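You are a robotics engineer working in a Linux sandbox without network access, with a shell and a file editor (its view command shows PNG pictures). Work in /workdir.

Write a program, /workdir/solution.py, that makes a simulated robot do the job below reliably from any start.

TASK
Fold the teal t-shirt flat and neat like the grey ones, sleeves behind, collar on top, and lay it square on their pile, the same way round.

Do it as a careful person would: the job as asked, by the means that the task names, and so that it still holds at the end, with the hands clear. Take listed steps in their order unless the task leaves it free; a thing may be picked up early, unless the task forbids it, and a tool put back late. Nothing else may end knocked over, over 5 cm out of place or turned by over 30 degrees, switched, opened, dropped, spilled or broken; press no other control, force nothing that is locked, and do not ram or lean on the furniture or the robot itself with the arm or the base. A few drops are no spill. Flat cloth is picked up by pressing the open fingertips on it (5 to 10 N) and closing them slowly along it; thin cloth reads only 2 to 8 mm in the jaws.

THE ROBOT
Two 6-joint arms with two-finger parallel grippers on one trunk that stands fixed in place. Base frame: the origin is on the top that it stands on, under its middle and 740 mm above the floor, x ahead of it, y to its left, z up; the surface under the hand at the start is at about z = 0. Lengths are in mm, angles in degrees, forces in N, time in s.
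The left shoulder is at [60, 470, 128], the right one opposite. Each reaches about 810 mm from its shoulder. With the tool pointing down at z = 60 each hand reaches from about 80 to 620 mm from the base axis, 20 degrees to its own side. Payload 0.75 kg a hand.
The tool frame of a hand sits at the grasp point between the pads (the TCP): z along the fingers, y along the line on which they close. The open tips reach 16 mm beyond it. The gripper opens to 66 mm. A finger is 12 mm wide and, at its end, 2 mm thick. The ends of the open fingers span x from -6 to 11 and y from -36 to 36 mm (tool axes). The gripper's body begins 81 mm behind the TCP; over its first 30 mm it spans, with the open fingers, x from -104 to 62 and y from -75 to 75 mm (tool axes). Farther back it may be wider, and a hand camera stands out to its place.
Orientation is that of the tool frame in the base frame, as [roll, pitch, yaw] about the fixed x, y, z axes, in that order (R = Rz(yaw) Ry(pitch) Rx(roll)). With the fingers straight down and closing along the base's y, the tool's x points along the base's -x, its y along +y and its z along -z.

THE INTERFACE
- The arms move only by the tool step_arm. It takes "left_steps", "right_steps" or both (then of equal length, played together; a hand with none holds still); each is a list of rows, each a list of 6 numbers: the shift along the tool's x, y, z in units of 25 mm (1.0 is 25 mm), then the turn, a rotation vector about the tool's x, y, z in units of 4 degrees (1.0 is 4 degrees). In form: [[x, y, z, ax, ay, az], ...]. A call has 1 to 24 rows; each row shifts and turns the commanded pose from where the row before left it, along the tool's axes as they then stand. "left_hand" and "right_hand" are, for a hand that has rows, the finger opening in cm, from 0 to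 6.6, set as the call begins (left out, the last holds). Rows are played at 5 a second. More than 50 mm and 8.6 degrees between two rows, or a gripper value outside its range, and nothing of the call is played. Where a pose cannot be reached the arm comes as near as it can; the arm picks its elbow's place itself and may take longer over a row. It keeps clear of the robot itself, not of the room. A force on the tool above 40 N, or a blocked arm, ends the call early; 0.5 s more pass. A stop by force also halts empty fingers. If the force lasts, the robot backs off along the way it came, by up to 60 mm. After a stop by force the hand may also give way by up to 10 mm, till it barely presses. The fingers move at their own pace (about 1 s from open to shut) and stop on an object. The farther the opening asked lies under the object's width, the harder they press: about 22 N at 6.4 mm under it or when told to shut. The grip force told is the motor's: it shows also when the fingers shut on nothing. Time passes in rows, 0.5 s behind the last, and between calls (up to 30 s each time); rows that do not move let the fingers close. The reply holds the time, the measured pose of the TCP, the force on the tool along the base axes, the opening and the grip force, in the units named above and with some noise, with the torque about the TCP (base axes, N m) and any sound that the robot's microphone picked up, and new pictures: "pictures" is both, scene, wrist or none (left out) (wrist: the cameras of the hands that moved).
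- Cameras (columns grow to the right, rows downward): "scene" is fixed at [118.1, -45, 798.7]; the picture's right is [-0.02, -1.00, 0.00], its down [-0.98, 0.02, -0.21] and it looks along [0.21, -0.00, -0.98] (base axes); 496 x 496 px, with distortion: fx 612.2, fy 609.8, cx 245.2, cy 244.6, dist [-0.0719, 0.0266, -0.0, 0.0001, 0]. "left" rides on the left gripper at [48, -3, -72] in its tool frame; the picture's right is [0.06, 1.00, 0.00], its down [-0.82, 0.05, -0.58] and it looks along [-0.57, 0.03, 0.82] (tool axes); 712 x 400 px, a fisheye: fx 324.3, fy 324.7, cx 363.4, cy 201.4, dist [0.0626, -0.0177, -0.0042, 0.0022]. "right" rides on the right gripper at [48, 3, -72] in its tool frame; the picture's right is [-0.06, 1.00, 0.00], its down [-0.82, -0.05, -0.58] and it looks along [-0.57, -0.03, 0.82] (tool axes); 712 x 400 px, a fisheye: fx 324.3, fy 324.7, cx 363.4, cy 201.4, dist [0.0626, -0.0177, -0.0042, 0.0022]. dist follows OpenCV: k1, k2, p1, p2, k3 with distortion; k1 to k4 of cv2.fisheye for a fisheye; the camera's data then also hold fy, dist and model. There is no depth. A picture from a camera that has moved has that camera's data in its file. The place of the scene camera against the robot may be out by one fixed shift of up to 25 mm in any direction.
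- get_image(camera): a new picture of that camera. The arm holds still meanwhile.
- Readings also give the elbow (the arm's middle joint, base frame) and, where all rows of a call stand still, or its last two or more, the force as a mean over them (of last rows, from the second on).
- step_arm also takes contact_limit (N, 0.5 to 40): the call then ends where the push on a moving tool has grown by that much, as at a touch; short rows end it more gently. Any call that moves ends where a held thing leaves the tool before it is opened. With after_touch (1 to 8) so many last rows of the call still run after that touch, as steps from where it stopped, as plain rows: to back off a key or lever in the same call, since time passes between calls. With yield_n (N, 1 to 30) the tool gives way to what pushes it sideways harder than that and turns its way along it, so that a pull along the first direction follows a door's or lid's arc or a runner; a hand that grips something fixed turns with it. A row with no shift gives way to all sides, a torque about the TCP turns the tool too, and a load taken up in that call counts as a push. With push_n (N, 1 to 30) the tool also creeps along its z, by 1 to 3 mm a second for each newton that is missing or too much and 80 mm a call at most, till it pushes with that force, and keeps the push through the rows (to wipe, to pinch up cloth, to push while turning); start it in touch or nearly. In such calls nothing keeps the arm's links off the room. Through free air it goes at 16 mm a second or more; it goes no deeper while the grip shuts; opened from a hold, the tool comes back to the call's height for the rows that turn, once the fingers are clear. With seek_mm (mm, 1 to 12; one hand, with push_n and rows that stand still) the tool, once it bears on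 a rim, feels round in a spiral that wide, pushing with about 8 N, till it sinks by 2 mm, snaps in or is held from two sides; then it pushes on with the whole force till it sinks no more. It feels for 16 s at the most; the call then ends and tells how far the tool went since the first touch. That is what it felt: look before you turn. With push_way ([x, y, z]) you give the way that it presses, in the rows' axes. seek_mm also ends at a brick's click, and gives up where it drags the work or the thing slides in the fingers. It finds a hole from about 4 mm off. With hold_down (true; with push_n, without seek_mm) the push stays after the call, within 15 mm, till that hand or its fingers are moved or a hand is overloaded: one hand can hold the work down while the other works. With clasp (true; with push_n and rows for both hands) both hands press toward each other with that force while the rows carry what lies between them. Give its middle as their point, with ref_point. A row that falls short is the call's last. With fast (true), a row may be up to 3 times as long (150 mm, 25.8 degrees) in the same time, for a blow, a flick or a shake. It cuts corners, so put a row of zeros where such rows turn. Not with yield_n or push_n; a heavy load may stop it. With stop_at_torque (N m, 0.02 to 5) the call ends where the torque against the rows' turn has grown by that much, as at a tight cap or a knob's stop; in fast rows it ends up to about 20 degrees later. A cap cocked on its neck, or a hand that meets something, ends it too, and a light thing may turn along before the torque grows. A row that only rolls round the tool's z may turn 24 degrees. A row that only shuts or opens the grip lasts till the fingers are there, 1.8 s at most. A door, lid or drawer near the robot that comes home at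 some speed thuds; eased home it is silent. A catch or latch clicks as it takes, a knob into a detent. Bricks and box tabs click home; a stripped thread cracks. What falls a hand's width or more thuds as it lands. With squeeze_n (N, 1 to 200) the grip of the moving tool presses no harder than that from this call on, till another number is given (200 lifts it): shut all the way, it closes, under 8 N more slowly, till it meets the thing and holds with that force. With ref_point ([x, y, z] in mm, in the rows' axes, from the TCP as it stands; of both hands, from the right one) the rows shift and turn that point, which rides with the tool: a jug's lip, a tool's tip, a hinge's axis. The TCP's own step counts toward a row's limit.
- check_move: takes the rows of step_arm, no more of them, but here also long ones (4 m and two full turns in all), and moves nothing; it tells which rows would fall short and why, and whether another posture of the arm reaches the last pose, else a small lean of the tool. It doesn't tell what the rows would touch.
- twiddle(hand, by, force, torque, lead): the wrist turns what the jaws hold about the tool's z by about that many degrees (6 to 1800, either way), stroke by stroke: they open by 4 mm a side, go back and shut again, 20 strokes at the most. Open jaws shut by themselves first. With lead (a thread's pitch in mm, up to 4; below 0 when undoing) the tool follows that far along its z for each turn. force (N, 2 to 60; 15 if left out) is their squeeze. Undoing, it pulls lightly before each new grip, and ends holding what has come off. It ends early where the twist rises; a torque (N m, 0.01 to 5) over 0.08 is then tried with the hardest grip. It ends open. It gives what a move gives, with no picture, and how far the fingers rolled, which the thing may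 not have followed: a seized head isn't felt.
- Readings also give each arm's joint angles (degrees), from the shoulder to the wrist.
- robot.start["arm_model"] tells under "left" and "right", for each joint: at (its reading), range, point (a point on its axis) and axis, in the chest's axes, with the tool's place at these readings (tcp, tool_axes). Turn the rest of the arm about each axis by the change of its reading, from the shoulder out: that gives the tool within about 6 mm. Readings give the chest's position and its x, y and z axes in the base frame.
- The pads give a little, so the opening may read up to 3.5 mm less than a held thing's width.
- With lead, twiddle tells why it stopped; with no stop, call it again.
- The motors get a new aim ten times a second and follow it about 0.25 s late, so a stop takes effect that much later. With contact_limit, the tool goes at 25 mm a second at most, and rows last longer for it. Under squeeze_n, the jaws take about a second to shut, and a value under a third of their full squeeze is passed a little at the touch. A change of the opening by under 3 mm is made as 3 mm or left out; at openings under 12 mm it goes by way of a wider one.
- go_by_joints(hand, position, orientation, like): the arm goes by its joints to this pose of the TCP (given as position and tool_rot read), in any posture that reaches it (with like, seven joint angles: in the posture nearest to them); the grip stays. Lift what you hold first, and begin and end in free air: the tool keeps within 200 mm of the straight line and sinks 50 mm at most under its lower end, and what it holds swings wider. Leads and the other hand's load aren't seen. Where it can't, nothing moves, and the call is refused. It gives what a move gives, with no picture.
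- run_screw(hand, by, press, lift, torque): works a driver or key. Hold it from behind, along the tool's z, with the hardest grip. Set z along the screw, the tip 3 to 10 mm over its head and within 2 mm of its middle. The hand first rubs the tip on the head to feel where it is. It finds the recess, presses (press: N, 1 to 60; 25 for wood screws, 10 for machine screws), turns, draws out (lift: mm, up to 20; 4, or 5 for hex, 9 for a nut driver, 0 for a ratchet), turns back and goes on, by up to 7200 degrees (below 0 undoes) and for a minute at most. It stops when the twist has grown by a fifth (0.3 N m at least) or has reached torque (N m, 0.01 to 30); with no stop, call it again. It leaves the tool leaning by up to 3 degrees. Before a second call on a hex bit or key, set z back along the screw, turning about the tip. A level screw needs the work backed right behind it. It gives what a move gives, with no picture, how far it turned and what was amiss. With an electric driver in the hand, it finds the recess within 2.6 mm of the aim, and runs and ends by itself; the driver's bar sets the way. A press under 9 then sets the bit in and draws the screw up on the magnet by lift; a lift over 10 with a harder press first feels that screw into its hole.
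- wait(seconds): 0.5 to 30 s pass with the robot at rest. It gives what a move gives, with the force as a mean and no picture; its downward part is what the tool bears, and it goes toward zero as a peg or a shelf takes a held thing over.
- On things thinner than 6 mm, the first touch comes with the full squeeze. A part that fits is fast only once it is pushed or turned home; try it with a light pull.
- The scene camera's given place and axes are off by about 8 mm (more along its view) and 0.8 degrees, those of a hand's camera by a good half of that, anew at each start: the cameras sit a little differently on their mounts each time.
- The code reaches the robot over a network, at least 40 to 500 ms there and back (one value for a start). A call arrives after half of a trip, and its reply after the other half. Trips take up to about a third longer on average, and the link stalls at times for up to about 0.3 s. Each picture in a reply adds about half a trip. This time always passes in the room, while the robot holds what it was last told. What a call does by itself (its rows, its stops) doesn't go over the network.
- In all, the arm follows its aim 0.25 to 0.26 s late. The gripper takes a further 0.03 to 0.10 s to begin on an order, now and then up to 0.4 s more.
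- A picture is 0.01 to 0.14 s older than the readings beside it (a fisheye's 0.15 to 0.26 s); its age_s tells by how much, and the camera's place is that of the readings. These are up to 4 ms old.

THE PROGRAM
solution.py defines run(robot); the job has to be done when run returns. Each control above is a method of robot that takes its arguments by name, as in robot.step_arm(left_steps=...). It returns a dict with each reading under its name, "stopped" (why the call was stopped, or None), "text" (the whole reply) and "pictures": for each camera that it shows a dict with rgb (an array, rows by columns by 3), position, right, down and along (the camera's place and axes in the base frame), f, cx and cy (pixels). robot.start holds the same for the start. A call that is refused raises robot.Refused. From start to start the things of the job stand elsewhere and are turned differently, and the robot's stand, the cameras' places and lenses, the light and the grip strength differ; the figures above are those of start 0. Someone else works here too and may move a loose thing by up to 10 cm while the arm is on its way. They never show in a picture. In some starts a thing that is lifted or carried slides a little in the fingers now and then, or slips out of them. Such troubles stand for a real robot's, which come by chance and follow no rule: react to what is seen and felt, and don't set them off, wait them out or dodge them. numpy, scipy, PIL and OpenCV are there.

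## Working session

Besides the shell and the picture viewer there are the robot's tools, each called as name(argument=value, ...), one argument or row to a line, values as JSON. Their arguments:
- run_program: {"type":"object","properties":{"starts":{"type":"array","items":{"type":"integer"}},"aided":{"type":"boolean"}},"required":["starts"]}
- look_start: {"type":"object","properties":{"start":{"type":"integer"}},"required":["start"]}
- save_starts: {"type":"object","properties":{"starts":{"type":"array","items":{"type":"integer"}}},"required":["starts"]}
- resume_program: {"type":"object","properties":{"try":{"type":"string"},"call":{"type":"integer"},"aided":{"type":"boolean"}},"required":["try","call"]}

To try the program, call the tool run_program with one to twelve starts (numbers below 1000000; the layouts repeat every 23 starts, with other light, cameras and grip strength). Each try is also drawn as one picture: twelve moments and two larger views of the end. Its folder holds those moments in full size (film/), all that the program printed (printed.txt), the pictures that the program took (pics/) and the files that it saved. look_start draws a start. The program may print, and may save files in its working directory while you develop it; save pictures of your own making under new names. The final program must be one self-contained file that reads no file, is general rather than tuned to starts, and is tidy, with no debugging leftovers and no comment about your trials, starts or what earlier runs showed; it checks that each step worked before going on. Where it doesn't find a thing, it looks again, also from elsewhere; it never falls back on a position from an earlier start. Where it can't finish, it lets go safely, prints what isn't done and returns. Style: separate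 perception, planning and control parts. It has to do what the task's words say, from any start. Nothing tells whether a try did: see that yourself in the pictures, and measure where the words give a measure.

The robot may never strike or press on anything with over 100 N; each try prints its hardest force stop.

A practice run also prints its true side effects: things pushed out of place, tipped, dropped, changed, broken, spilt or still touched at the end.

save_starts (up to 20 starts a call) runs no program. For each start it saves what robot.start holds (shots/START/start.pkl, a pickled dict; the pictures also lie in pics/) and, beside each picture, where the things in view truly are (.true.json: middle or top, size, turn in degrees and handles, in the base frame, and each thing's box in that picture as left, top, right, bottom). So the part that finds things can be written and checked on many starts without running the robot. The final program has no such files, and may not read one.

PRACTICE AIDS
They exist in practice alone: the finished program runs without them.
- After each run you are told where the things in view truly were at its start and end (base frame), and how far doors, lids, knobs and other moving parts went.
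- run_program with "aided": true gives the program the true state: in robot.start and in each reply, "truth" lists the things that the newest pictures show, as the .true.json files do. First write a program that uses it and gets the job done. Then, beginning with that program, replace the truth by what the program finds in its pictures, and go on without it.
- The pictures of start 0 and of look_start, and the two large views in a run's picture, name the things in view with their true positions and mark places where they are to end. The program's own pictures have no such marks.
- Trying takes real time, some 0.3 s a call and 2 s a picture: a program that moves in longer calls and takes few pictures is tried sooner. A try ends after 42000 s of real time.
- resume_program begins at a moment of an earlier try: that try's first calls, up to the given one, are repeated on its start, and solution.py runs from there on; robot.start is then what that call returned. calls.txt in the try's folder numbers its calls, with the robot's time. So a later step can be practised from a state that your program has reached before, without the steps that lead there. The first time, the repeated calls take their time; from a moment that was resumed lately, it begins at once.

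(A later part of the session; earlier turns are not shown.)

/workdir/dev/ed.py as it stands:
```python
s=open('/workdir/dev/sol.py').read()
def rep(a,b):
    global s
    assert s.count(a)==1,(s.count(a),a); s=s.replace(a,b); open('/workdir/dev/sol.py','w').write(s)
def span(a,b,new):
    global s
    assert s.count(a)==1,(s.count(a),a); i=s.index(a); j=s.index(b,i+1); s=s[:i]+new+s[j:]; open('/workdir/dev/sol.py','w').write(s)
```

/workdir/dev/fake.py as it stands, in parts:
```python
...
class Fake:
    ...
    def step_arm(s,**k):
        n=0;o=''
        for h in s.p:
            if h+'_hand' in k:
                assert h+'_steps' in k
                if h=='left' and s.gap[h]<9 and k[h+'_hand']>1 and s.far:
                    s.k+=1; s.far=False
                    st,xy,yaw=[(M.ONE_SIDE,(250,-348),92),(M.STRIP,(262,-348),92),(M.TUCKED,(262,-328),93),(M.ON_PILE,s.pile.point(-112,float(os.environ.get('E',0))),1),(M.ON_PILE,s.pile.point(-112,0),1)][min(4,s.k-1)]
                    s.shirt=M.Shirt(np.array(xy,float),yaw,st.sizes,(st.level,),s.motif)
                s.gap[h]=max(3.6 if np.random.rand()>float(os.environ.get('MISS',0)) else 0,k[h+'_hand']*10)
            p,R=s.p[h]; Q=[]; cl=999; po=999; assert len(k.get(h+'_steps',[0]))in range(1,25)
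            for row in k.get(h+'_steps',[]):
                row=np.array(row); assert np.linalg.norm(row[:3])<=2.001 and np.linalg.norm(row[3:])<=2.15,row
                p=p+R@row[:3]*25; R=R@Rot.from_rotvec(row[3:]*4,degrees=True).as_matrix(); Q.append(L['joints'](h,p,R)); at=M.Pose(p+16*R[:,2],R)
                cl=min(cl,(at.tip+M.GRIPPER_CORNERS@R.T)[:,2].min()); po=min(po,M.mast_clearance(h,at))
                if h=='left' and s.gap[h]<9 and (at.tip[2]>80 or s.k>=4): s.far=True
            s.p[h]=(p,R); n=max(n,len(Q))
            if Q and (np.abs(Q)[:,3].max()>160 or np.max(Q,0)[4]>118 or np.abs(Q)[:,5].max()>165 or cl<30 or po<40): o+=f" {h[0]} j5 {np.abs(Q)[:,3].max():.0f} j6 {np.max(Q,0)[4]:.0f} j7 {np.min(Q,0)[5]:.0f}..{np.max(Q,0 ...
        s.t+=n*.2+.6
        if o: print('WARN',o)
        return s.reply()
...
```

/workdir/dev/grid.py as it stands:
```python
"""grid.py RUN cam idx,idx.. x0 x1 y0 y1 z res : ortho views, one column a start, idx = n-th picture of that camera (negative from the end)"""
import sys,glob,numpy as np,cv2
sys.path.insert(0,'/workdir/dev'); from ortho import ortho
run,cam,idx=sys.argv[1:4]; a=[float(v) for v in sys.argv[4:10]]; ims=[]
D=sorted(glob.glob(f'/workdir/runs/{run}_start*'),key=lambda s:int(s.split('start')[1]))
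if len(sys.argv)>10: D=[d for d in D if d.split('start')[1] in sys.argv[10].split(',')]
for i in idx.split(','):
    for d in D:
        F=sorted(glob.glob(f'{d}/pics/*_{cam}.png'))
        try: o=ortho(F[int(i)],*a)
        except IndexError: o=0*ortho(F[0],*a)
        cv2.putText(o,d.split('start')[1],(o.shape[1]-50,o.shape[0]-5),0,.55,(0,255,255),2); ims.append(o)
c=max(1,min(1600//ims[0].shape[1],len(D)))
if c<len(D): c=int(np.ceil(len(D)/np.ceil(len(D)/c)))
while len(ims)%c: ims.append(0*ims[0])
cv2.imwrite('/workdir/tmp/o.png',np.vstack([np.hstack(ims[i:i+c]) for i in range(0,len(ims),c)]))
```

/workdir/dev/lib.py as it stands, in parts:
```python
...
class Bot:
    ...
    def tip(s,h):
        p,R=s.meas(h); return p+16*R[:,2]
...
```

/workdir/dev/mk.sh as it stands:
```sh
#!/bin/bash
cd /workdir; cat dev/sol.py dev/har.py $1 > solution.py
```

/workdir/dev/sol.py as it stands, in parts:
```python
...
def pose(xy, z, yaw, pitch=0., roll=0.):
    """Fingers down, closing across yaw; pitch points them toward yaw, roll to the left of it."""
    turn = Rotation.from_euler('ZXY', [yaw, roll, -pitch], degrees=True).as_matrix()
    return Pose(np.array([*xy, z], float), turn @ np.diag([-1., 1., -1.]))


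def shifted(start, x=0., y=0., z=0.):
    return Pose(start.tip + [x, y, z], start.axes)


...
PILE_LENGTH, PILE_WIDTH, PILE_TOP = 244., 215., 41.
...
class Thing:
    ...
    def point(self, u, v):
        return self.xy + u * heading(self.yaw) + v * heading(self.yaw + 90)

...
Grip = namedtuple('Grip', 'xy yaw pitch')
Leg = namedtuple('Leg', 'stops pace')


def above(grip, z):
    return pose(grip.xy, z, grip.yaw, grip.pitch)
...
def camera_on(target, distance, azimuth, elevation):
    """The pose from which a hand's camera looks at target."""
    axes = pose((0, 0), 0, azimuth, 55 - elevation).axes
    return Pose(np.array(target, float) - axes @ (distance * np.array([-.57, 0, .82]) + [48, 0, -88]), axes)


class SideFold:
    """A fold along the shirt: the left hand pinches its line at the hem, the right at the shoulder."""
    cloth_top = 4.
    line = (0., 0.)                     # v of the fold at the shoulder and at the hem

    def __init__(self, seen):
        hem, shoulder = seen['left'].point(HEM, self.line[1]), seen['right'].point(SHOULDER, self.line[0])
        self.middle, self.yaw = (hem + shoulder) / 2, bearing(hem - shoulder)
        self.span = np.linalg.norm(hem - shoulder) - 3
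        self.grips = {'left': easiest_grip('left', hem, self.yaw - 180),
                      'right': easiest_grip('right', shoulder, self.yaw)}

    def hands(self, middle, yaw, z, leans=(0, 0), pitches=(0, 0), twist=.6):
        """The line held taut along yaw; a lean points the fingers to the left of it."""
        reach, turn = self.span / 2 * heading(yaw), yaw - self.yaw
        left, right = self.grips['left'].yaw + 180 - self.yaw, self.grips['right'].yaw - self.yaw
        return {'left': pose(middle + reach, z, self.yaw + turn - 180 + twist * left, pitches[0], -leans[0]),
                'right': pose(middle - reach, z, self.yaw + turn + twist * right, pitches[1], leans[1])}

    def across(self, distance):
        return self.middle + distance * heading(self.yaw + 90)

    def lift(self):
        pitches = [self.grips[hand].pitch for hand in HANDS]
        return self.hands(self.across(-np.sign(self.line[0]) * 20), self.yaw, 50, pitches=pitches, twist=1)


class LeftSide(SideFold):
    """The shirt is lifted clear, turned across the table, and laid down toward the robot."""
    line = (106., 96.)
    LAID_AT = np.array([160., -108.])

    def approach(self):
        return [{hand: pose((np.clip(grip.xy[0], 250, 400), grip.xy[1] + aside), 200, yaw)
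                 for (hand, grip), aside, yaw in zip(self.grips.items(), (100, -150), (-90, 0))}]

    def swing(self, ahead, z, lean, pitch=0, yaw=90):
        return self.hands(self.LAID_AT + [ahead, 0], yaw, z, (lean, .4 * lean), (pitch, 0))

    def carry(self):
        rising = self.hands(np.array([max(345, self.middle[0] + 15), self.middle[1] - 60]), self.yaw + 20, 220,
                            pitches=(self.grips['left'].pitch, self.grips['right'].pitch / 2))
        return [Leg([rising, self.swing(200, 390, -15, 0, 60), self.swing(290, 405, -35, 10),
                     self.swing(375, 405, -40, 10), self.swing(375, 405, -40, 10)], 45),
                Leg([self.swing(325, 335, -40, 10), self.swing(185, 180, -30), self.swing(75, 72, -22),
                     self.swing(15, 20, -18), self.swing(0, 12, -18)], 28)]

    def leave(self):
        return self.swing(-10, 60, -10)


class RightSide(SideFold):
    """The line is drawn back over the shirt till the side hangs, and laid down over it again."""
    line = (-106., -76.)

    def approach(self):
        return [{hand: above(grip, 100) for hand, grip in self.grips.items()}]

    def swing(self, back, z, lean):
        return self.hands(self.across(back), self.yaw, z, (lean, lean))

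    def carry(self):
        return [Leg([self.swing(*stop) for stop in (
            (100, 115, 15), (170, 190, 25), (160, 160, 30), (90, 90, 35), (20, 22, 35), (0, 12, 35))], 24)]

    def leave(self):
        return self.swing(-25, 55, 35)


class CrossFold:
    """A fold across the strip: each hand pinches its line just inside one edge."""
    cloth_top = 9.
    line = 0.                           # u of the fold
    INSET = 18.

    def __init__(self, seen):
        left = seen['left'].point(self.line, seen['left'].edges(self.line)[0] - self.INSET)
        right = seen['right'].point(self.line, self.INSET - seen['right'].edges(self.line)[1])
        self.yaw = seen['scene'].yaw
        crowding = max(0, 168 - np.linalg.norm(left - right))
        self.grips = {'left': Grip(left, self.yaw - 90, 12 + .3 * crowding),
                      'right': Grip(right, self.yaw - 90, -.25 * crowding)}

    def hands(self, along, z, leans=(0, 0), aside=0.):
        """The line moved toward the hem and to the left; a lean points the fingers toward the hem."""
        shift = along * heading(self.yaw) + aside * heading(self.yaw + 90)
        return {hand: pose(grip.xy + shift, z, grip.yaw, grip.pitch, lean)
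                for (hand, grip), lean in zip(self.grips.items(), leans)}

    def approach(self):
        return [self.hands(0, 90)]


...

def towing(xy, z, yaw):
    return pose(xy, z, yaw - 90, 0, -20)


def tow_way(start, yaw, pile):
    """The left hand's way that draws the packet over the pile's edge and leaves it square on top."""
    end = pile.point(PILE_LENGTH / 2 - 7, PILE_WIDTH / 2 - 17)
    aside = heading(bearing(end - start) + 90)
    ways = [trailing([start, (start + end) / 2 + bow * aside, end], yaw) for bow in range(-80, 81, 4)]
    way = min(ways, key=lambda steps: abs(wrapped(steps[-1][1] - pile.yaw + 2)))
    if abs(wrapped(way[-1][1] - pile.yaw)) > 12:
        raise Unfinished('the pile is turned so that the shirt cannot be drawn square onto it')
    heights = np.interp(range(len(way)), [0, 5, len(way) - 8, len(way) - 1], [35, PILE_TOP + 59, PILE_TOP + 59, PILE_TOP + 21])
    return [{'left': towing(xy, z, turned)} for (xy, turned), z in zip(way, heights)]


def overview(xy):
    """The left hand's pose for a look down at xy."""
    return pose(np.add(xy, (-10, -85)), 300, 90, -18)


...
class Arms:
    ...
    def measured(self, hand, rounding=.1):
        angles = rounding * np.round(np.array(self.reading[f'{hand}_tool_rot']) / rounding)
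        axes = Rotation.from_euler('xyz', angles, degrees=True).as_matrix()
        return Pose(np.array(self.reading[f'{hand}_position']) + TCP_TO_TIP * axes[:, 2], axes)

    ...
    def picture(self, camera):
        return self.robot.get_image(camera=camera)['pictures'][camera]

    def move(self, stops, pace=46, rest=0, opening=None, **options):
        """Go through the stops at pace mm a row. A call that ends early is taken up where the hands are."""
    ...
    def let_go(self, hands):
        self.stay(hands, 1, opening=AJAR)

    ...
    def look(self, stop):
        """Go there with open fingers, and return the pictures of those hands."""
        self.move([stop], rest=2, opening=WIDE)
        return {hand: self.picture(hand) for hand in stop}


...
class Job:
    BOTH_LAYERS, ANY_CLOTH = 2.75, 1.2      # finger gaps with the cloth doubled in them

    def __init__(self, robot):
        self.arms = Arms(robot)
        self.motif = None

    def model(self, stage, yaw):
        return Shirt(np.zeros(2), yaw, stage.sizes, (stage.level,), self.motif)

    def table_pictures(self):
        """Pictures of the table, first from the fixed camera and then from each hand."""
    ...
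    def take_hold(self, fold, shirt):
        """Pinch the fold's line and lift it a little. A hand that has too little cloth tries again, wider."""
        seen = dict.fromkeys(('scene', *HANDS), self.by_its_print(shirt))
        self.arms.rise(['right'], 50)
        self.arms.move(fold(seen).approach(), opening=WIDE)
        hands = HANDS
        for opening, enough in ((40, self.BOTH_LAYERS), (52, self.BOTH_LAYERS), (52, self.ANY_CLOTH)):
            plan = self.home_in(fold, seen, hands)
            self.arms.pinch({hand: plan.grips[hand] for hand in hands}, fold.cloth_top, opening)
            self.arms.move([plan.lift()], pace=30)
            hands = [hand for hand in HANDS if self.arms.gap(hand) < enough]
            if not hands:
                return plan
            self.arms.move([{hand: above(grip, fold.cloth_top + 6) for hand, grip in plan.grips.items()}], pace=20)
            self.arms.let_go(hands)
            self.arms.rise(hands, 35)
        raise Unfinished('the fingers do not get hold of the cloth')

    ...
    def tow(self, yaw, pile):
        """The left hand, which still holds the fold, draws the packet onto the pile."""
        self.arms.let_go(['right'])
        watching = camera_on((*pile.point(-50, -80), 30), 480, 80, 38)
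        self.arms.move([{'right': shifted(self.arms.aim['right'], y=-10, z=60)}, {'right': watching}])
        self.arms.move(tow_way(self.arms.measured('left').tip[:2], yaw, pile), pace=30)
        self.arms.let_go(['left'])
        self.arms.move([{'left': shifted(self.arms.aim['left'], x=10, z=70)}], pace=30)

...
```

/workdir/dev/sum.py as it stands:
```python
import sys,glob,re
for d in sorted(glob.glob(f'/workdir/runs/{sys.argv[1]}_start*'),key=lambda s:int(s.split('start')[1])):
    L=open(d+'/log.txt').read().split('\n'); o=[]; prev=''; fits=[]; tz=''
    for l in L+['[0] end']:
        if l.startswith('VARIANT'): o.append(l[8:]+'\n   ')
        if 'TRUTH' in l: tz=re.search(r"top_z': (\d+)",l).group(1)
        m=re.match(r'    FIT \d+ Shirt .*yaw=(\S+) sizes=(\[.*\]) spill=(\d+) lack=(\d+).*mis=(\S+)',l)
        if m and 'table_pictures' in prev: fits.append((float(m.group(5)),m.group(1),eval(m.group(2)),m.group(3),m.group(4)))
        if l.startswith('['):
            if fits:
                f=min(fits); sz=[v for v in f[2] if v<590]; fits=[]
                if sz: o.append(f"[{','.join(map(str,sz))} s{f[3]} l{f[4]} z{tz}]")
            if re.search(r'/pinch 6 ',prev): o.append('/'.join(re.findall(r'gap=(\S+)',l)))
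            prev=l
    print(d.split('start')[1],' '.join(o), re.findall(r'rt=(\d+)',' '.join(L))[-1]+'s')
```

```bash
cd /workdir; PYTHONPATH=dev python3 - <<'E'
from ed import *
rep('''Leg = namedtuple('Leg', 'stops pace')
''','''Leg = namedtuple('Leg', 'stops pace')
Pinch = namedtuple('Pinch', 'opening least_gap')
ONE_LAYER, TWO_LAYERS, ALL_LAYERS = 1.2, 2.75, 5.5      # least finger gaps with so much cloth doubled in them
''')
rep('''    cloth_top = 4.
''','''    cloth_top = 4.
    pinches = Pinch(44, TWO_LAYERS), Pinch(52, TWO_LAYERS), Pinch(52, ONE_LAYER)
''')
rep('''    cloth_top = 9.
''','''    cloth_top = 9.
    pinches = Pinch(54, ALL_LAYERS), Pinch(60, TWO_LAYERS), Pinch(60, ONE_LAYER)
''')
rep('''    BOTH_LAYERS, ANY_CLOTH = 2.75, 1.2      # finger gaps with the cloth doubled in them

''','')
rep("for opening, enough in ((40, self.BOTH_LAYERS), (52, self.BOTH_LAYERS), (52, self.ANY_CLOTH)):","for opening, enough in fold.pinches:")
rep("line = (106., 96.)","line = (104., 96.)")
rep("line = (-106., -76.)","line = (-104., -78.)")
rep("return pose(np.add(xy, (-10, -85)), 300, 90, -18)","return pose(np.add(xy, (-10, 85)), 300, -90, -18)")
rep("end = pile.point(PILE_LENGTH / 2 - 7, PILE_WIDTH / 2 - 17)","end = pile.point(PILE_LENGTH / 2 + 3, PILE_WIDTH / 2 - 8)")
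rep("[35, PILE_TOP + 59, PILE_TOP + 59, PILE_TOP + 21])","[35, TOW_HEIGHT, TOW_HEIGHT, PILE_TOP + 21])")
rep('''def towing(xy, z, yaw):''','''TOW_HEIGHT = PILE_TOP + 59


def towing(xy, z, yaw):''')
rep("watching = camera_on((*pile.point(-50, -80), 30), 480, 80, 38)","watching = camera_on((380, 320, 30), 480, 80, 38)")
E
cat > dev/x1.py <<'E'


def _tow(self, yaw, pile):
    self.arms.let_go(['right'])
    watching = camera_on((380, 320, 30), 480, 80, 38)
    self.arms.move([{'right': shifted(self.arms.aim['right'], y=-10, z=60)}, {'right': watching}], opening=None)
    self.arms.look({'right': watching})
    way = tow_way(self.arms.measured('left').tip[:2], yaw, pile)
    for part in (way[:-9], way[-9:-5], way[-5:-2], way[-2:]):
        self.arms.move(part, pace=30)
        self.arms.picture('right'); self.arms.picture('left')
    self.arms.let_go(['left'])
    self.arms.move([{'left': shifted(self.arms.aim['left'], x=10, z=70)}], pace=30)
    self.arms.picture('right')
_tow.__code__ = _tow.__code__.replace(co_name='tow')
Job.tow = _tow
E
dev/mk.sh dev/x1.py; sed -i 's/max(3.6 if np.random.rand()/max(6.6 if np.random.rand()/' dev/fake.py; S=22 python3 dev/fake.py | grep -v "FIT\|true uv\|NEAR" | cut -c1-170 | tail -42; S=13 python3 dev/fake.py | grep "WARN\|done\|folded"
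```

```text
[75] look/picture get_image t=100.4 rt=20
[76] take_hold/rise 2 t=101.4 rt=20 | r [ 258 -124  122] F=[0 0 0] gap=66.0 gf=0.1
WARN  l j5 17 j6 88 j7 -24..91 clear 165 pole 23
[77] make/take_hold 13 t=104.6 rt=20 | l [ 157 -105  101] F=[1 0 0] gap=66.0 gf=0.0 | r [317 -98 102] F=[0 0 0] gap=66.0 gf=0.1
WARN  l j5 17 j6 86 j7 90..91 clear 137 pole 23
[78] home_in/look 4 t=106.0 rt=20 | l [ 157 -105   65] F=[1 0 0] gap=66.0 gf=0.0 | r [317 -98  66] F=[0 0 0] gap=66.0 gf=0.1
[79] look/picture get_image t=106.0 rt=21
[80] look/picture get_image t=106.0 rt=21
WARN  l j5 16 j6 88 j7 89..90 clear 109 pole 25
[81] take_hold/pinch 3 t=107.2 rt=21 | l [ 157 -106   32] F=[1 0 0] gap=54.0 gf=0.0 | r [317 -98  33] F=[0 0 0] gap=54.0 gf=0.1
WARN  l j5 16 j6 86 j7 90..90 clear 90 pole 27
[82] pinch/settle 2 t=108.2 rt=21 | l [ 161 -106   14] F=[1 0 0] gap=54.0 gf=0.0 | r [316 -98  14] F=[0 0 0] gap=54.0 gf=0.1
WARN  l j5 16 j6 85 j7 90..90 clear 90 pole 29
[83] take_hold/pinch 5 t=109.8 rt=21 | l [ 161 -106   14] F=[1 0 0] gap=54.0 gf=0.0 | r [316 -98  14] F=[0 0 0] gap=54.0 gf=0.1
WARN  l j5 16 j6 85 j7 90..90 clear 90 pole 29
[84] take_hold/pinch 6 t=111.6 rt=21 | l [ 161 -106   15] F=[1 0 0] gap=6.6 gf=0.0 | r [316 -98  15] F=[0 0 0] gap=6.6 gf=0.1
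WARN  l j5 16 j6 88 j7 89..89 clear 112 pole 26
[85] make/take_hold 2 t=112.6 rt=21 | l [ 158 -102   57] F=[1 0 0] gap=6.6 gf=0.0 | r [316 -94  57] F=[0 0 0] gap=6.6 gf=0.1
WARN  l j5 26 j6 89 j7 89..104 clear 89 pole 27
[86] make 19 t=117.0 rt=21 | l [163 212  46] F=[1 0 0] gap=6.6 gf=0.0 | r [322 220  46] F=[0 0 0] gap=6.6 gf=0.1
[87] tow/let_go 1 t=117.8 rt=21 | r [322 220  46] F=[0 0 0] gap=26.0 gf=0.1
[88] tow 12 t=120.8 rt=21 | r [328  20 268] F=[0 0 0] gap=26.0 gf=0.1
[89] tow/look 4 t=122.2 rt=21 | r [328  20 268] F=[0 0 0] gap=66.0 gf=0.1
[90] look/picture get_image t=122.2 rt=21
[91] tow 22 t=127.2 rt=21 | l [404 505 112] F=[1 0 0] gap=6.6 gf=0.0
[92] tow/picture get_image t=127.2 rt=22
[93] tow/picture get_image t=127.2 rt=22
[94] tow 4 t=128.6 rt=22 | l [468 550 101] F=[1 0 0] gap=6.6 gf=0.0
[95] tow/picture get_image t=128.6 rt=22
[96] tow/picture get_image t=128.6 rt=23
[97] tow 3 t=129.8 rt=23 | l [515 583  84] F=[1 0 0] gap=6.6 gf=0.0
[98] tow/picture get_image t=129.8 rt=23
[99] tow/picture get_image t=129.8 rt=23
[100] tow 2 t=130.8 rt=23 | l [547 605  73] F=[1 0 0] gap=6.6 gf=0.0
[101] tow/picture get_image t=130.8 rt=24
[102] tow/picture get_image t=130.8 rt=24
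[103] tow/let_go 1 t=131.6 rt=24 | l [547 605  73] F=[1 0 0] gap=26.0 gf=0.0
[104] tow 3 t=132.8 rt=24 | l [557 605 143] F=[1 0 0] gap=26.0 gf=0.0
[105] tow/picture get_image t=132.8 rt=24
[106] inspect/look 7 t=134.8 rt=24 | l [403 577 311] F=[1 0 0] gap=66.0 gf=0.0
[107] look/picture get_image t=134.8 rt=24
The shirt is folded and lies on the pile.
WARN  r j5 9 j6 119 j7 -70..76 clear 183 pole 52
WARN  l j5 20 j6 87 j7 -23..93 clear 173 pole 32
WARN  l j5 21 j6 67 j7 96..96 clear 137 pole 32
WARN  l j5 22 j6 66 j7 96..98 clear 103 pole 31
WARN  l j5 23 j6 62 j7 99..99 clear 84 pole 31
WARN  l j5 23 j6 60 j7 99..99 clear 84 pole 31
WARN  l j5 23 j6 60 j7 99..99 clear 84 pole 31
WARN  l j5 22 j6 69 j7 96..98 clear 106 pole 23
WARN  l j5 31 j6 65 j7 98..114 clear 128 pole 23 r j5 15 j6 118 j7 59..60 clear 148 pole 217
WARN  l j5 36 j6 36 j7 116..119 clear 62 pole 23 r j5 14 j6 118 j7 59..66 clear 113 pole 185
WARN  l j5 18 j6 88 j7 -24..92 clear 164 pole 22
WARN  l j5 17 j6 86 j7 90..91 clear 136 pole 23
WARN  l j5 17 j6 88 j7 89..90 clear 108 pole 24
WARN  l j5 16 j6 86 j7 90..90 clear 90 pole 27
WARN  l j5 16 j6 85 j7 90..90 clear 90 pole 29
WARN  l j5 16 j6 85 j7 90..90 clear 90 pole 29
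WARN  l j5 16 j6 88 j7 89..89 clear 112 pole 26
WARN  l j5 26 j6 90 j7 88..104 clear 88 pole 27
The shirt is folded and lies on the pile.
```

```bash
cd /workdir; for i in 1 2 3; do echo "HalfFold.SHEAR=20;TOW_HEIGHT=100"; echo "HalfFold.SHEAR=34;TOW_HEIGHT=100"; echo "HalfFold.SHEAR=20;TOW_HEIGHT=130"; echo "HalfFold.SHEAR=34;TOW_HEIGHT=130"; done > tmp/queue.txt
```

```text
(no output)
```

run_program(
  starts=[109,110,113,115,116,117,118,119,120,121,122,125],
  aided=true,
)

```text
start 109: the program ran to its end; ended at 200 s after 113 calls; force stops 0; side effects: none; picture: runs/045_start109/film.png
truly, at the start (base frame, mm): teal t-shirt middle [304.0, -27.0, 2.0], its own corners (two of the hem, then the upper outer ends) [[555.0, -220.0, 2.0], [571.0, 144.0, 3.0], [189.0, 253.0, 3.0], [165.0, -295.0, 3.0]], the middle of its top edge [80.0, -17.0, 2.0], 100% lying open; folded grey t-shirt middle [430.0, 458.0, 31.0], turned 91.0 degrees; folded grey t-shirt middle [422.0, 453.0, 10.0], turned 89.0 degrees
truly, at the end (base frame, mm): teal t-shirt middle [442.0, 456.0, 54.0], its own corners (two of the hem, then the upper outer ends) [[403.0, 403.0, 52.0], [354.0, 497.0, 59.0], [407.0, 425.0, 54.0], [401.0, 496.0, 53.0]], the middle of its top edge [329.0, 477.0, 54.0], 29% lying open; folded grey t-shirt middle [431.0, 458.0, 31.0], turned 91.0 degrees; folded grey t-shirt middle [422.0, 453.0, 10.0], turned 89.0 degrees
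variant HalfFold.SHEAR=34;TOW_HEIGHT=130
The shirt is folded and lies on the pile.

start 110: the program ran to its end; ended at 208 s after 126 calls; force stops 0; side effects: none; picture: runs/045_start110/film.png
truly, at the start (base frame, mm): teal t-shirt middle [316.0, -45.0, 2.0], its own corners (two of the hem, then the upper outer ends) [[591.0, -203.0, 2.0], [558.0, 160.0, 3.0], [165.0, 217.0, 3.0], [215.0, -330.0, 3.0]], the middle of its top edge [93.0, -65.0, 2.0], 100% lying open; folded grey t-shirt middle [430.0, 408.0, 31.0], turned 91.0 degrees; folded grey t-shirt middle [422.0, 403.0, 10.0], turned 89.0 degrees
truly, at the end (base frame, mm): teal t-shirt middle [456.0, 410.0, 53.0], its own corners (two of the hem, then the upper outer ends) [[376.0, 339.0, 52.0], [385.0, 454.0, 63.0], [411.0, 399.0, 55.0], [373.0, 413.0, 48.0]], the middle of its top edge [337.0, 454.0, 43.0], 30% lying open; folded grey t-shirt middle [430.0, 408.0, 31.0], turned 91.0 degrees; folded grey t-shirt middle [422.0, 403.0, 10.0], turned 89.0 degrees
variant HalfFold.SHEAR=20;TOW_HEIGHT=130
The shirt is folded and lies on the pile.

start 113: the program ran to its end; ended at 192 s after 107 calls; force stops 0; side effects: none; picture: runs/045_start113/film.png
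truly, at the start (base frame, mm): teal t-shirt middle [294.0, -77.0, 2.0], its own corners (two of the hem, then the upper outer ends) [[601.0, -155.0, 2.0], [471.0, 186.0, 3.0], [77.0, 134.0, 3.0], [273.0, -379.0, 3.0]], the middle of its top edge [84.0, -157.0, 2.0], 100% lying open; folded grey t-shirt middle [430.0, 408.0, 31.0], turned 91.0 degrees; folded grey t-shirt middle [422.0, 403.0, 10.0], turned 89.0 degrees
truly, at the end (base frame, mm): teal t-shirt middle [440.0, 418.0, 54.0], its own corners (two of the hem, then the upper outer ends) [[384.0, 416.0, 50.0], [336.0, 440.0, 51.0], [386.0, 385.0, 57.0], [382.0, 457.0, 55.0]], the middle of its top edge [324.0, 439.0, 44.0], 28% lying open; folded grey t-shirt middle [443.0, 418.0, 31.0], turned 89.0 degrees; folded grey t-shirt middle [422.0, 404.0, 10.0], turned 88.0 degrees
variant HalfFold.SHEAR=20;TOW_HEIGHT=100
The shirt is folded and lies on the pile.

start 115: the program ran to its end; ended at 226 s after 125 calls; force stops 0; side effects: none; picture: runs/045_start115/film.png
truly, at the start (base frame, mm): teal t-shirt middle [317.0, -9.0, 2.0], its own corners (two of the hem, then the upper outer ends) [[592.0, -167.0, 2.0], [559.0, 196.0, 3.0], [166.0, 253.0, 3.0], [216.0, -294.0, 3.0]], the middle of its top edge [94.0, -29.0, 2.0], 100% lying open; folded grey t-shirt middle [430.0, 408.0, 31.0], turned 91.0 degrees; folded grey t-shirt middle [422.0, 403.0, 10.0], turned 89.0 degrees
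truly, at the end (base frame, mm): teal t-shirt middle [428.0, 417.0, 53.0], its own corners (two of the hem, then the upper outer ends) [[330.0, 409.0, 48.0], [342.0, 474.0, 55.0], [361.0, 437.0, 49.0], [344.0, 438.0, 52.0]], the middle of its top edge [317.0, 437.0, 46.0], 29% lying open; folded grey t-shirt middle [449.0, 417.0, 31.0], turned 84.0 degrees; folded grey t-shirt middle [424.0, 405.0, 10.0], turned 88.0 degrees
variant HalfFold.SHEAR=34;TOW_HEIGHT=130
The shirt is folded and lies on the pile.

start 116: the program ran to its end; ended at 195 s after 109 calls; force stops 0; side effects: none; picture: runs/045_start116/film.png
truly, at the start (base frame, mm): teal t-shirt middle [304.0, -76.0, 2.0], its own corners (two of the hem, then the upper outer ends) [[555.0, -270.0, 2.0], [572.0, 95.0, 3.0], [190.0, 204.0, 3.0], [165.0, -344.0, 3.0]], the middle of its top edge [80.0, -65.0, 2.0], 100% lying open; folded grey t-shirt middle [430.0, 408.0, 31.0], turned 91.0 degrees; folded grey t-shirt middle [422.0, 403.0, 10.0], turned 89.0 degrees
truly, at the end (base frame, mm): teal t-shirt middle [444.0, 395.0, 54.0], its own corners (two of the hem, then the upper outer ends) [[395.0, 365.0, 51.0], [366.0, 444.0, 61.0], [402.0, 367.0, 51.0], [384.0, 426.0, 63.0]], the middle of its top edge [327.0, 415.0, 53.0], 28% lying open; folded grey t-shirt middle [430.0, 408.0, 31.0], turned 91.0 degrees; folded grey t-shirt middle [422.0, 403.0, 10.0], turned 89.0 degrees
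variant HalfFold.SHEAR=34;TOW_HEIGHT=130
The shirt is folded and lies on the pile.

start 117: the program ran to its end; ended at 203 s after 107 calls; force stops 0; side effects: none; picture: runs/045_start117/film.png
truly, at the start (base frame, mm): teal t-shirt middle [300.0, -49.0, 2.0], its own corners (two of the hem, then the upper outer ends) [[602.0, -146.0, 2.0], [495.0, 202.0, 3.0], [98.0, 176.0, 2.0], [260.0, -348.0, 3.0]], the middle of its top edge [86.0, -115.0, 2.0], 100% lying open; folded grey t-shirt middle [430.0, 408.0, 31.0], turned 91.0 degrees; folded grey t-shirt middle [422.0, 403.0, 10.0], turned 89.0 degrees
truly, at the end (base frame, mm): teal t-shirt middle [444.0, 408.0, 54.0], its own corners (two of the hem, then the upper outer ends) [[379.0, 385.0, 51.0], [331.0, 452.0, 52.0], [411.0, 374.0, 51.0], [396.0, 453.0, 55.0]], the middle of its top edge [332.0, 421.0, 56.0], 28% lying open; folded grey t-shirt middle [431.0, 408.0, 31.0], turned 91.0 degrees; folded grey t-shirt middle [422.0, 403.0, 10.0], turned 89.0 degrees
variant HalfFold.SHEAR=20;TOW_HEIGHT=100
The shirt is folded and lies on the pile.

start 118: the program ran to its end; ended at 178 s after 109 calls; force stops 0; side effects: none; picture: runs/045_start118/film.png
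truly, at the start (base frame, mm): teal t-shirt middle [334.0, -75.0, 2.0], its own corners (two of the hem, then the upper outer ends) [[620.0, -213.0, 2.0], [561.0, 147.0, 3.0], [165.0, 176.0, 3.0], [253.0, -366.0, 3.0]], the middle of its top edge [113.0, -111.0, 2.0], 100% lying open; folded grey t-shirt middle [430.0, 408.0, 31.0], turned 91.0 degrees; folded grey t-shirt middle [422.0, 403.0, 10.0], turned 89.0 degrees
truly, at the end (base frame, mm): teal t-shirt middle [437.0, 402.0, 54.0], its own corners (two of the hem, then the upper outer ends) [[408.0, 374.0, 56.0], [367.0, 460.0, 63.0], [391.0, 386.0, 58.0], [384.0, 445.0, 61.0]], the middle of its top edge [323.0, 409.0, 43.0], 28% lying open; folded grey t-shirt middle [445.0, 419.0, 31.0], turned 89.0 degrees; folded grey t-shirt middle [426.0, 407.0, 10.0], turned 88.0 degrees
variant HalfFold.SHEAR=34;TOW_HEIGHT=100
The shirt is folded and lies on the pile.

start 119: the program ran to its end; ended at 192 s after 121 calls; force stops 0; side effects: none; picture: runs/045_start119/film.png
truly, at the start (base frame, mm): teal t-shirt middle [327.0, -57.0, 2.0], its own corners (two of the hem, then the upper outer ends) [[592.0, -232.0, 2.0], [581.0, 132.0, 3.0], [193.0, 213.0, 3.0], [208.0, -335.0, 3.0]], the middle of its top edge [103.0, -64.0, 2.0], 100% lying open; folded grey t-shirt middle [430.0, 408.0, 31.0], turned 91.0 degrees; folded grey t-shirt middle [422.0, 403.0, 10.0], turned 89.0 degrees
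truly, at the end (base frame, mm): teal t-shirt middle [455.0, 410.0, 53.0], its own corners (two of the hem, then the upper outer ends) [[401.0, 398.0, 53.0], [372.0, 469.0, 52.0], [392.0, 408.0, 47.0], [393.0, 453.0, 54.0]], the middle of its top edge [322.0, 413.0, 43.0], 31% lying open; folded grey t-shirt middle [436.0, 413.0, 31.0], turned 90.0 degrees; folded grey t-shirt middle [422.0, 404.0, 10.0], turned 88.0 degrees
variant HalfFold.SHEAR=34;TOW_HEIGHT=100
The shirt is folded and lies on the pile.

start 120: the program ran to its end; ended at 202 s after 128 calls; force stops 0; side effects: none; picture: runs/045_start120/film.png
truly, at the start (base frame, mm): teal t-shirt middle [343.0, -106.0, 2.0], its own corners (two of the hem, then the upper outer ends) [[628.0, -247.0, 2.0], [572.0, 113.0, 3.0], [176.0, 145.0, 3.0], [260.0, -397.0, 3.0]], the middle of its top edge [122.0, -141.0, 2.0], 100% lying open; folded grey t-shirt middle [430.0, 358.0, 31.0], turned 91.0 degrees; folded grey t-shirt middle [422.0, 353.0, 10.0], turned 89.0 degrees
truly, at the end (base frame, mm): teal t-shirt middle [465.0, 354.0, 52.0], its own corners (two of the hem, then the upper outer ends) [[401.0, 332.0, 53.0], [400.0, 416.0, 51.0], [411.0, 357.0, 47.0], [414.0, 379.0, 50.0]], the middle of its top edge [351.0, 363.0, 49.0], 29% lying open; folded grey t-shirt middle [430.0, 358.0, 31.0], turned 91.0 degrees; folded grey t-shirt middle [422.0, 353.0, 10.0], turned 89.0 degrees
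variant HalfFold.SHEAR=20;TOW_HEIGHT=130
The shirt is folded and lies on the pile.

start 121: the program ran to its end; ended at 206 s after 125 calls; force stops 0; side effects: none; picture: runs/045_start121/film.png
truly, at the start (base frame, mm): teal t-shirt middle [291.0, -62.0, 2.0], its own corners (two of the hem, then the upper outer ends) [[597.0, -145.0, 2.0], [473.0, 198.0, 3.0], [78.0, 153.0, 3.0], [265.0, -363.0, 3.0]], the middle of its top edge [80.0, -138.0, 2.0], 100% lying open; folded grey t-shirt middle [430.0, 408.0, 31.0], turned 91.0 degrees; folded grey t-shirt middle [422.0, 403.0, 10.0], turned 89.0 degrees
truly, at the end (base frame, mm): teal t-shirt middle [442.0, 414.0, 53.0], its own corners (two of the hem, then the upper outer ends) [[366.0, 378.0, 53.0], [409.0, 479.0, 53.0], [384.0, 406.0, 48.0], [387.0, 441.0, 60.0]], the middle of its top edge [323.0, 435.0, 43.0], 30% lying open; folded grey t-shirt middle [430.0, 408.0, 31.0], turned 91.0 degrees; folded grey t-shirt middle [422.0, 403.0, 10.0], turned 89.0 degrees
variant HalfFold.SHEAR=20;TOW_HEIGHT=100
The shirt is folded and lies on the pile.

start 122: the program ran to its end; ended at 182 s after 103 calls; force stops 0; side effects: none; picture: runs/045_start122/film.png
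truly, at the start (base frame, mm): teal t-shirt middle [329.0, -67.0, 2.0], its own corners (two of the hem, then the upper outer ends) [[609.0, -216.0, 2.0], [564.0, 146.0, 3.0], [169.0, 189.0, 3.0], [237.0, -355.0, 3.0]], the middle of its top edge [107.0, -95.0, 2.0], 100% lying open; folded grey t-shirt middle [430.0, 408.0, 31.0], turned 91.0 degrees; folded grey t-shirt middle [422.0, 403.0, 10.0], turned 89.0 degrees
truly, at the end (base frame, mm): teal t-shirt middle [442.0, 421.0, 54.0], its own corners (two of the hem, then the upper outer ends) [[400.0, 374.0, 61.0], [364.0, 458.0, 55.0], [396.0, 382.0, 59.0], [405.0, 464.0, 54.0]], the middle of its top edge [335.0, 429.0, 50.0], 26% lying open; folded grey t-shirt middle [432.0, 409.0, 31.0], turned 91.0 degrees; folded grey t-shirt middle [422.0, 403.0, 10.0], turned 89.0 degrees
variant HalfFold.SHEAR=34;TOW_HEIGHT=100
The shirt is folded and lies on the pile.

start 125: the program ran to its end; ended at 198 s after 120 calls; force stops 0; side effects: none; picture: runs/045_start125/film.png
truly, at the start (base frame, mm): teal t-shirt middle [296.0, -45.0, 2.0], its own corners (two of the hem, then the upper outer ends) [[599.0, -139.0, 2.0], [488.0, 208.0, 3.0], [92.0, 178.0, 2.0], [260.0, -345.0, 3.0]], the middle of its top edge [83.0, -113.0, 2.0], 100% lying open; folded grey t-shirt middle [430.0, 408.0, 31.0], turned 91.0 degrees; folded grey t-shirt middle [422.0, 403.0, 10.0], turned 89.0 degrees
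truly, at the end (base frame, mm): teal t-shirt middle [442.0, 405.0, 56.0], its own corners (two of the hem, then the upper outer ends) [[391.0, 373.0, 57.0], [385.0, 467.0, 56.0], [384.0, 376.0, 60.0], [382.0, 442.0, 57.0]], the middle of its top edge [304.0, 405.0, 36.0], 31% lying open; folded grey t-shirt middle [431.0, 408.0, 31.0], turned 91.0 degrees; folded grey t-shirt middle [422.0, 403.0, 10.0], turned 89.0 degrees
variant HalfFold.SHEAR=20;TOW_HEIGHT=130
The shirt is folded and lies on the pile.
```

```bash
cd /workdir; python3 dev/ev.py 045 | sed 's/HalfFold.SHEAR=/S/;s/;TOW_HEIGHT=/ H/'; python3 dev/sum.py 045 | grep -v SHEAR;  python3 dev/grid.py 045 left -1 250 620 200 640 55 1.15
```

```text
  109 y458 near  -8 far   0 left  15 right   0  236x231 | v  123 -107   92 -107 | neckv  20 hd -7.5 drag   1   0  0° tip 109  77 z80 ok  S34 H130
  110 y408 near -17 far  20 left   1 right  -2  246x213 | v  108 -100   98 -105 | neckv  47 hd-12.8 drag   0   0  0° tip 108  96 z85 ok  S20 H130
  113 y408 near   9 far -10 left   9 right  -2  242x222 | v  117 -105   87  -95 | neckv  18 hd -5.8 drag  13  10 -2° tip 114  86 z82 ok  S20 H100
  115 y408 near  23 far -27 left  23 right  24  239x263 | v  131 -131   96  -91 | neckv   6 hd -1.0 drag  19   9 -7° tip 107  85 z87 BAD S34 H130
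  116 y408 near  -7 far  -1 left   5 right   8  235x229 | v  113 -114   88 -115 | neckv   8 hd -5.8 drag   0   0  0° tip 111  77 z81 ok  S34 H130
  117 y408 near -11 far  -1 left   8 right  -4  231x219 | v  116 -103   96  -92 | neckv  14 hd -3.2 drag   1   0  0° tip 105  86 z78 ok  S20 H100
  118 y408 near  11 far -12 left  -2 right  11  243x224 | v  105 -119   73 -117 | neckv -12 hd -2.5 drag  15  11 -2° tip 115  78 z79 ok  S34 H100
  119 y408 near   4 far  18 left  18 right  -2  266x231 | v  126 -104   95 -105 | neckv   0 hd -1.2 drag   6   5 -1° tip 115  86 z82 ok  S34 H100
  120 y358 near -31 far  34 left  25 right   5  247x245 | v  132 -100   88 -113 | neckv   6 hd -4.9 drag   0   0  0° tip 116  87 z78 BAD S20 H130
  121 y408 near  -3 far  11 left  10 right -12  252x213 | v  118  -90   93  -94 | neckv  28 hd -7.3 drag   0   0  0° tip 114  91 z83 ok  S20 H100
  122 y408 near -13 far   4 left  18 right -20  235x213 | v  126  -83   98  -86 | neckv  21 hd -4.2 drag   2   1  0° tip 113  87 z76 ok  S34 H100
  125 y408 near  17 far  10 left   1 right   0  271x216 | v  108 -107   89 -107 | neckv   0 hd -2.0 drag   1   0  0° tip 121  77 z84 BAD S20 H130
mean [ -2.   4.  11.   1. 246. 227.  13.  -5.   5.   3. 112.  84.]
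sd   [15. 16.  9. 11. 12. 14. 15.  3.  7.  4.  4.  6.]
    4.3/3.0 [105,92 s0 l0 z26] 4.0/4.6 [109,96,98,92 s9 l97 z27] 6.6/5.0 6.6/5.9 [115,87,100,97,394 s130 l88 z37] 5.9/6.3 2576s
    3.5/3.5 [103,101 s0 l0 z20] 3.2/4.9 [111,103,110,88 s0 l0 z28] 4.1/4.9 6.4/7.0 [108,105,113,83,376 s0 l40 z53] 4.9/7.0 7.2/7.0 2633s
    4.9/3.9 [102,79 s20 l32 z23] 3.2/3.2 [105,93,107,77 s0 l0 z23] 6.6/5.7 [105,98,108,75,388 s0 l0 z33] 6.8/5.7 2360s
    3.2/3.6 [104,99 s0 l0 z21] 3.2/3.6 [111,107,100,78 s0 l0 z28] 5.6/5.0 5.6/6.2 [117,105,104,83,386 s11 l45 z49] 7.0/4.4 7.0/6.2 2850s
    3.8/3.4 [111,90 s0 l2 z27] 4.2/3.7 [115,98,109,76 s0 l0 z24] 7.0/4.4 7.0/6.4 [115,97,109,84,378 s0 l0 z39] 5.8/6.8 2626s
    2.9/4.3 [104,97 s0 l0 z23] 2.9/4.3 [113,100,104,77 s0 l0 z22] 6.7/6.2 [109,105,109,77,381 s0 l0 z31] 6.5/4.8 6.5/6.7 2716s
    3.0/3.3 [109,106 s0 l0 z22] 3.0/3.0 [120,106,98,71 s0 l0 z24] 5.9/3.7 5.9/6.7 [121,105,101,74,389 s0 l0 z39] 5.9/6.7 2402s
    4.2/3.2 [109,106 s0 l0 z24] 6.1/4.4 [121,111,87,82 s241 l0 z34] 5.5/6.7 [116,116,95,73,391 s0 l11 z33] 4.6/4.8 6.8/6.1 2398s
    3.0/3.9 [114,96 s0 l0 z28] 3.6/3.6 [125,104,97,92 s0 l0 z25] 4.5/7.5 5.7/7.5 [120,117,109,83,388 s0 l4 z34] 5.4/5.4 5.4/6.0 2521s
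    4.2/3.3 [107,95 s0 l0 z22] 3.6/4.5 [102,94,102,84,460 s0 l29 z26] 6.9/5.4 6.9/4.5 [113,96,110,87,383 s0 l47 z47] 6.0/3.6 6.0/6.0 2709s
    4.1/3.1 [100,92 s0 l0 z19] 4.6/3.4 [106,100,99,78 s0 l0 z28] 7.7/6.2 [106,100,103,79,385 s0 l14 z36] 7.7/6.5 2311s
    3.7/3.1 [107,104 s0 l2 z26] 3.7/4.7 [114,105,101,84 s0 l0 z26] 6.8/4.7 6.8/7.1 [111,114,104,81,389 s0 l135 z49] 6.2/6.8 2523s
```

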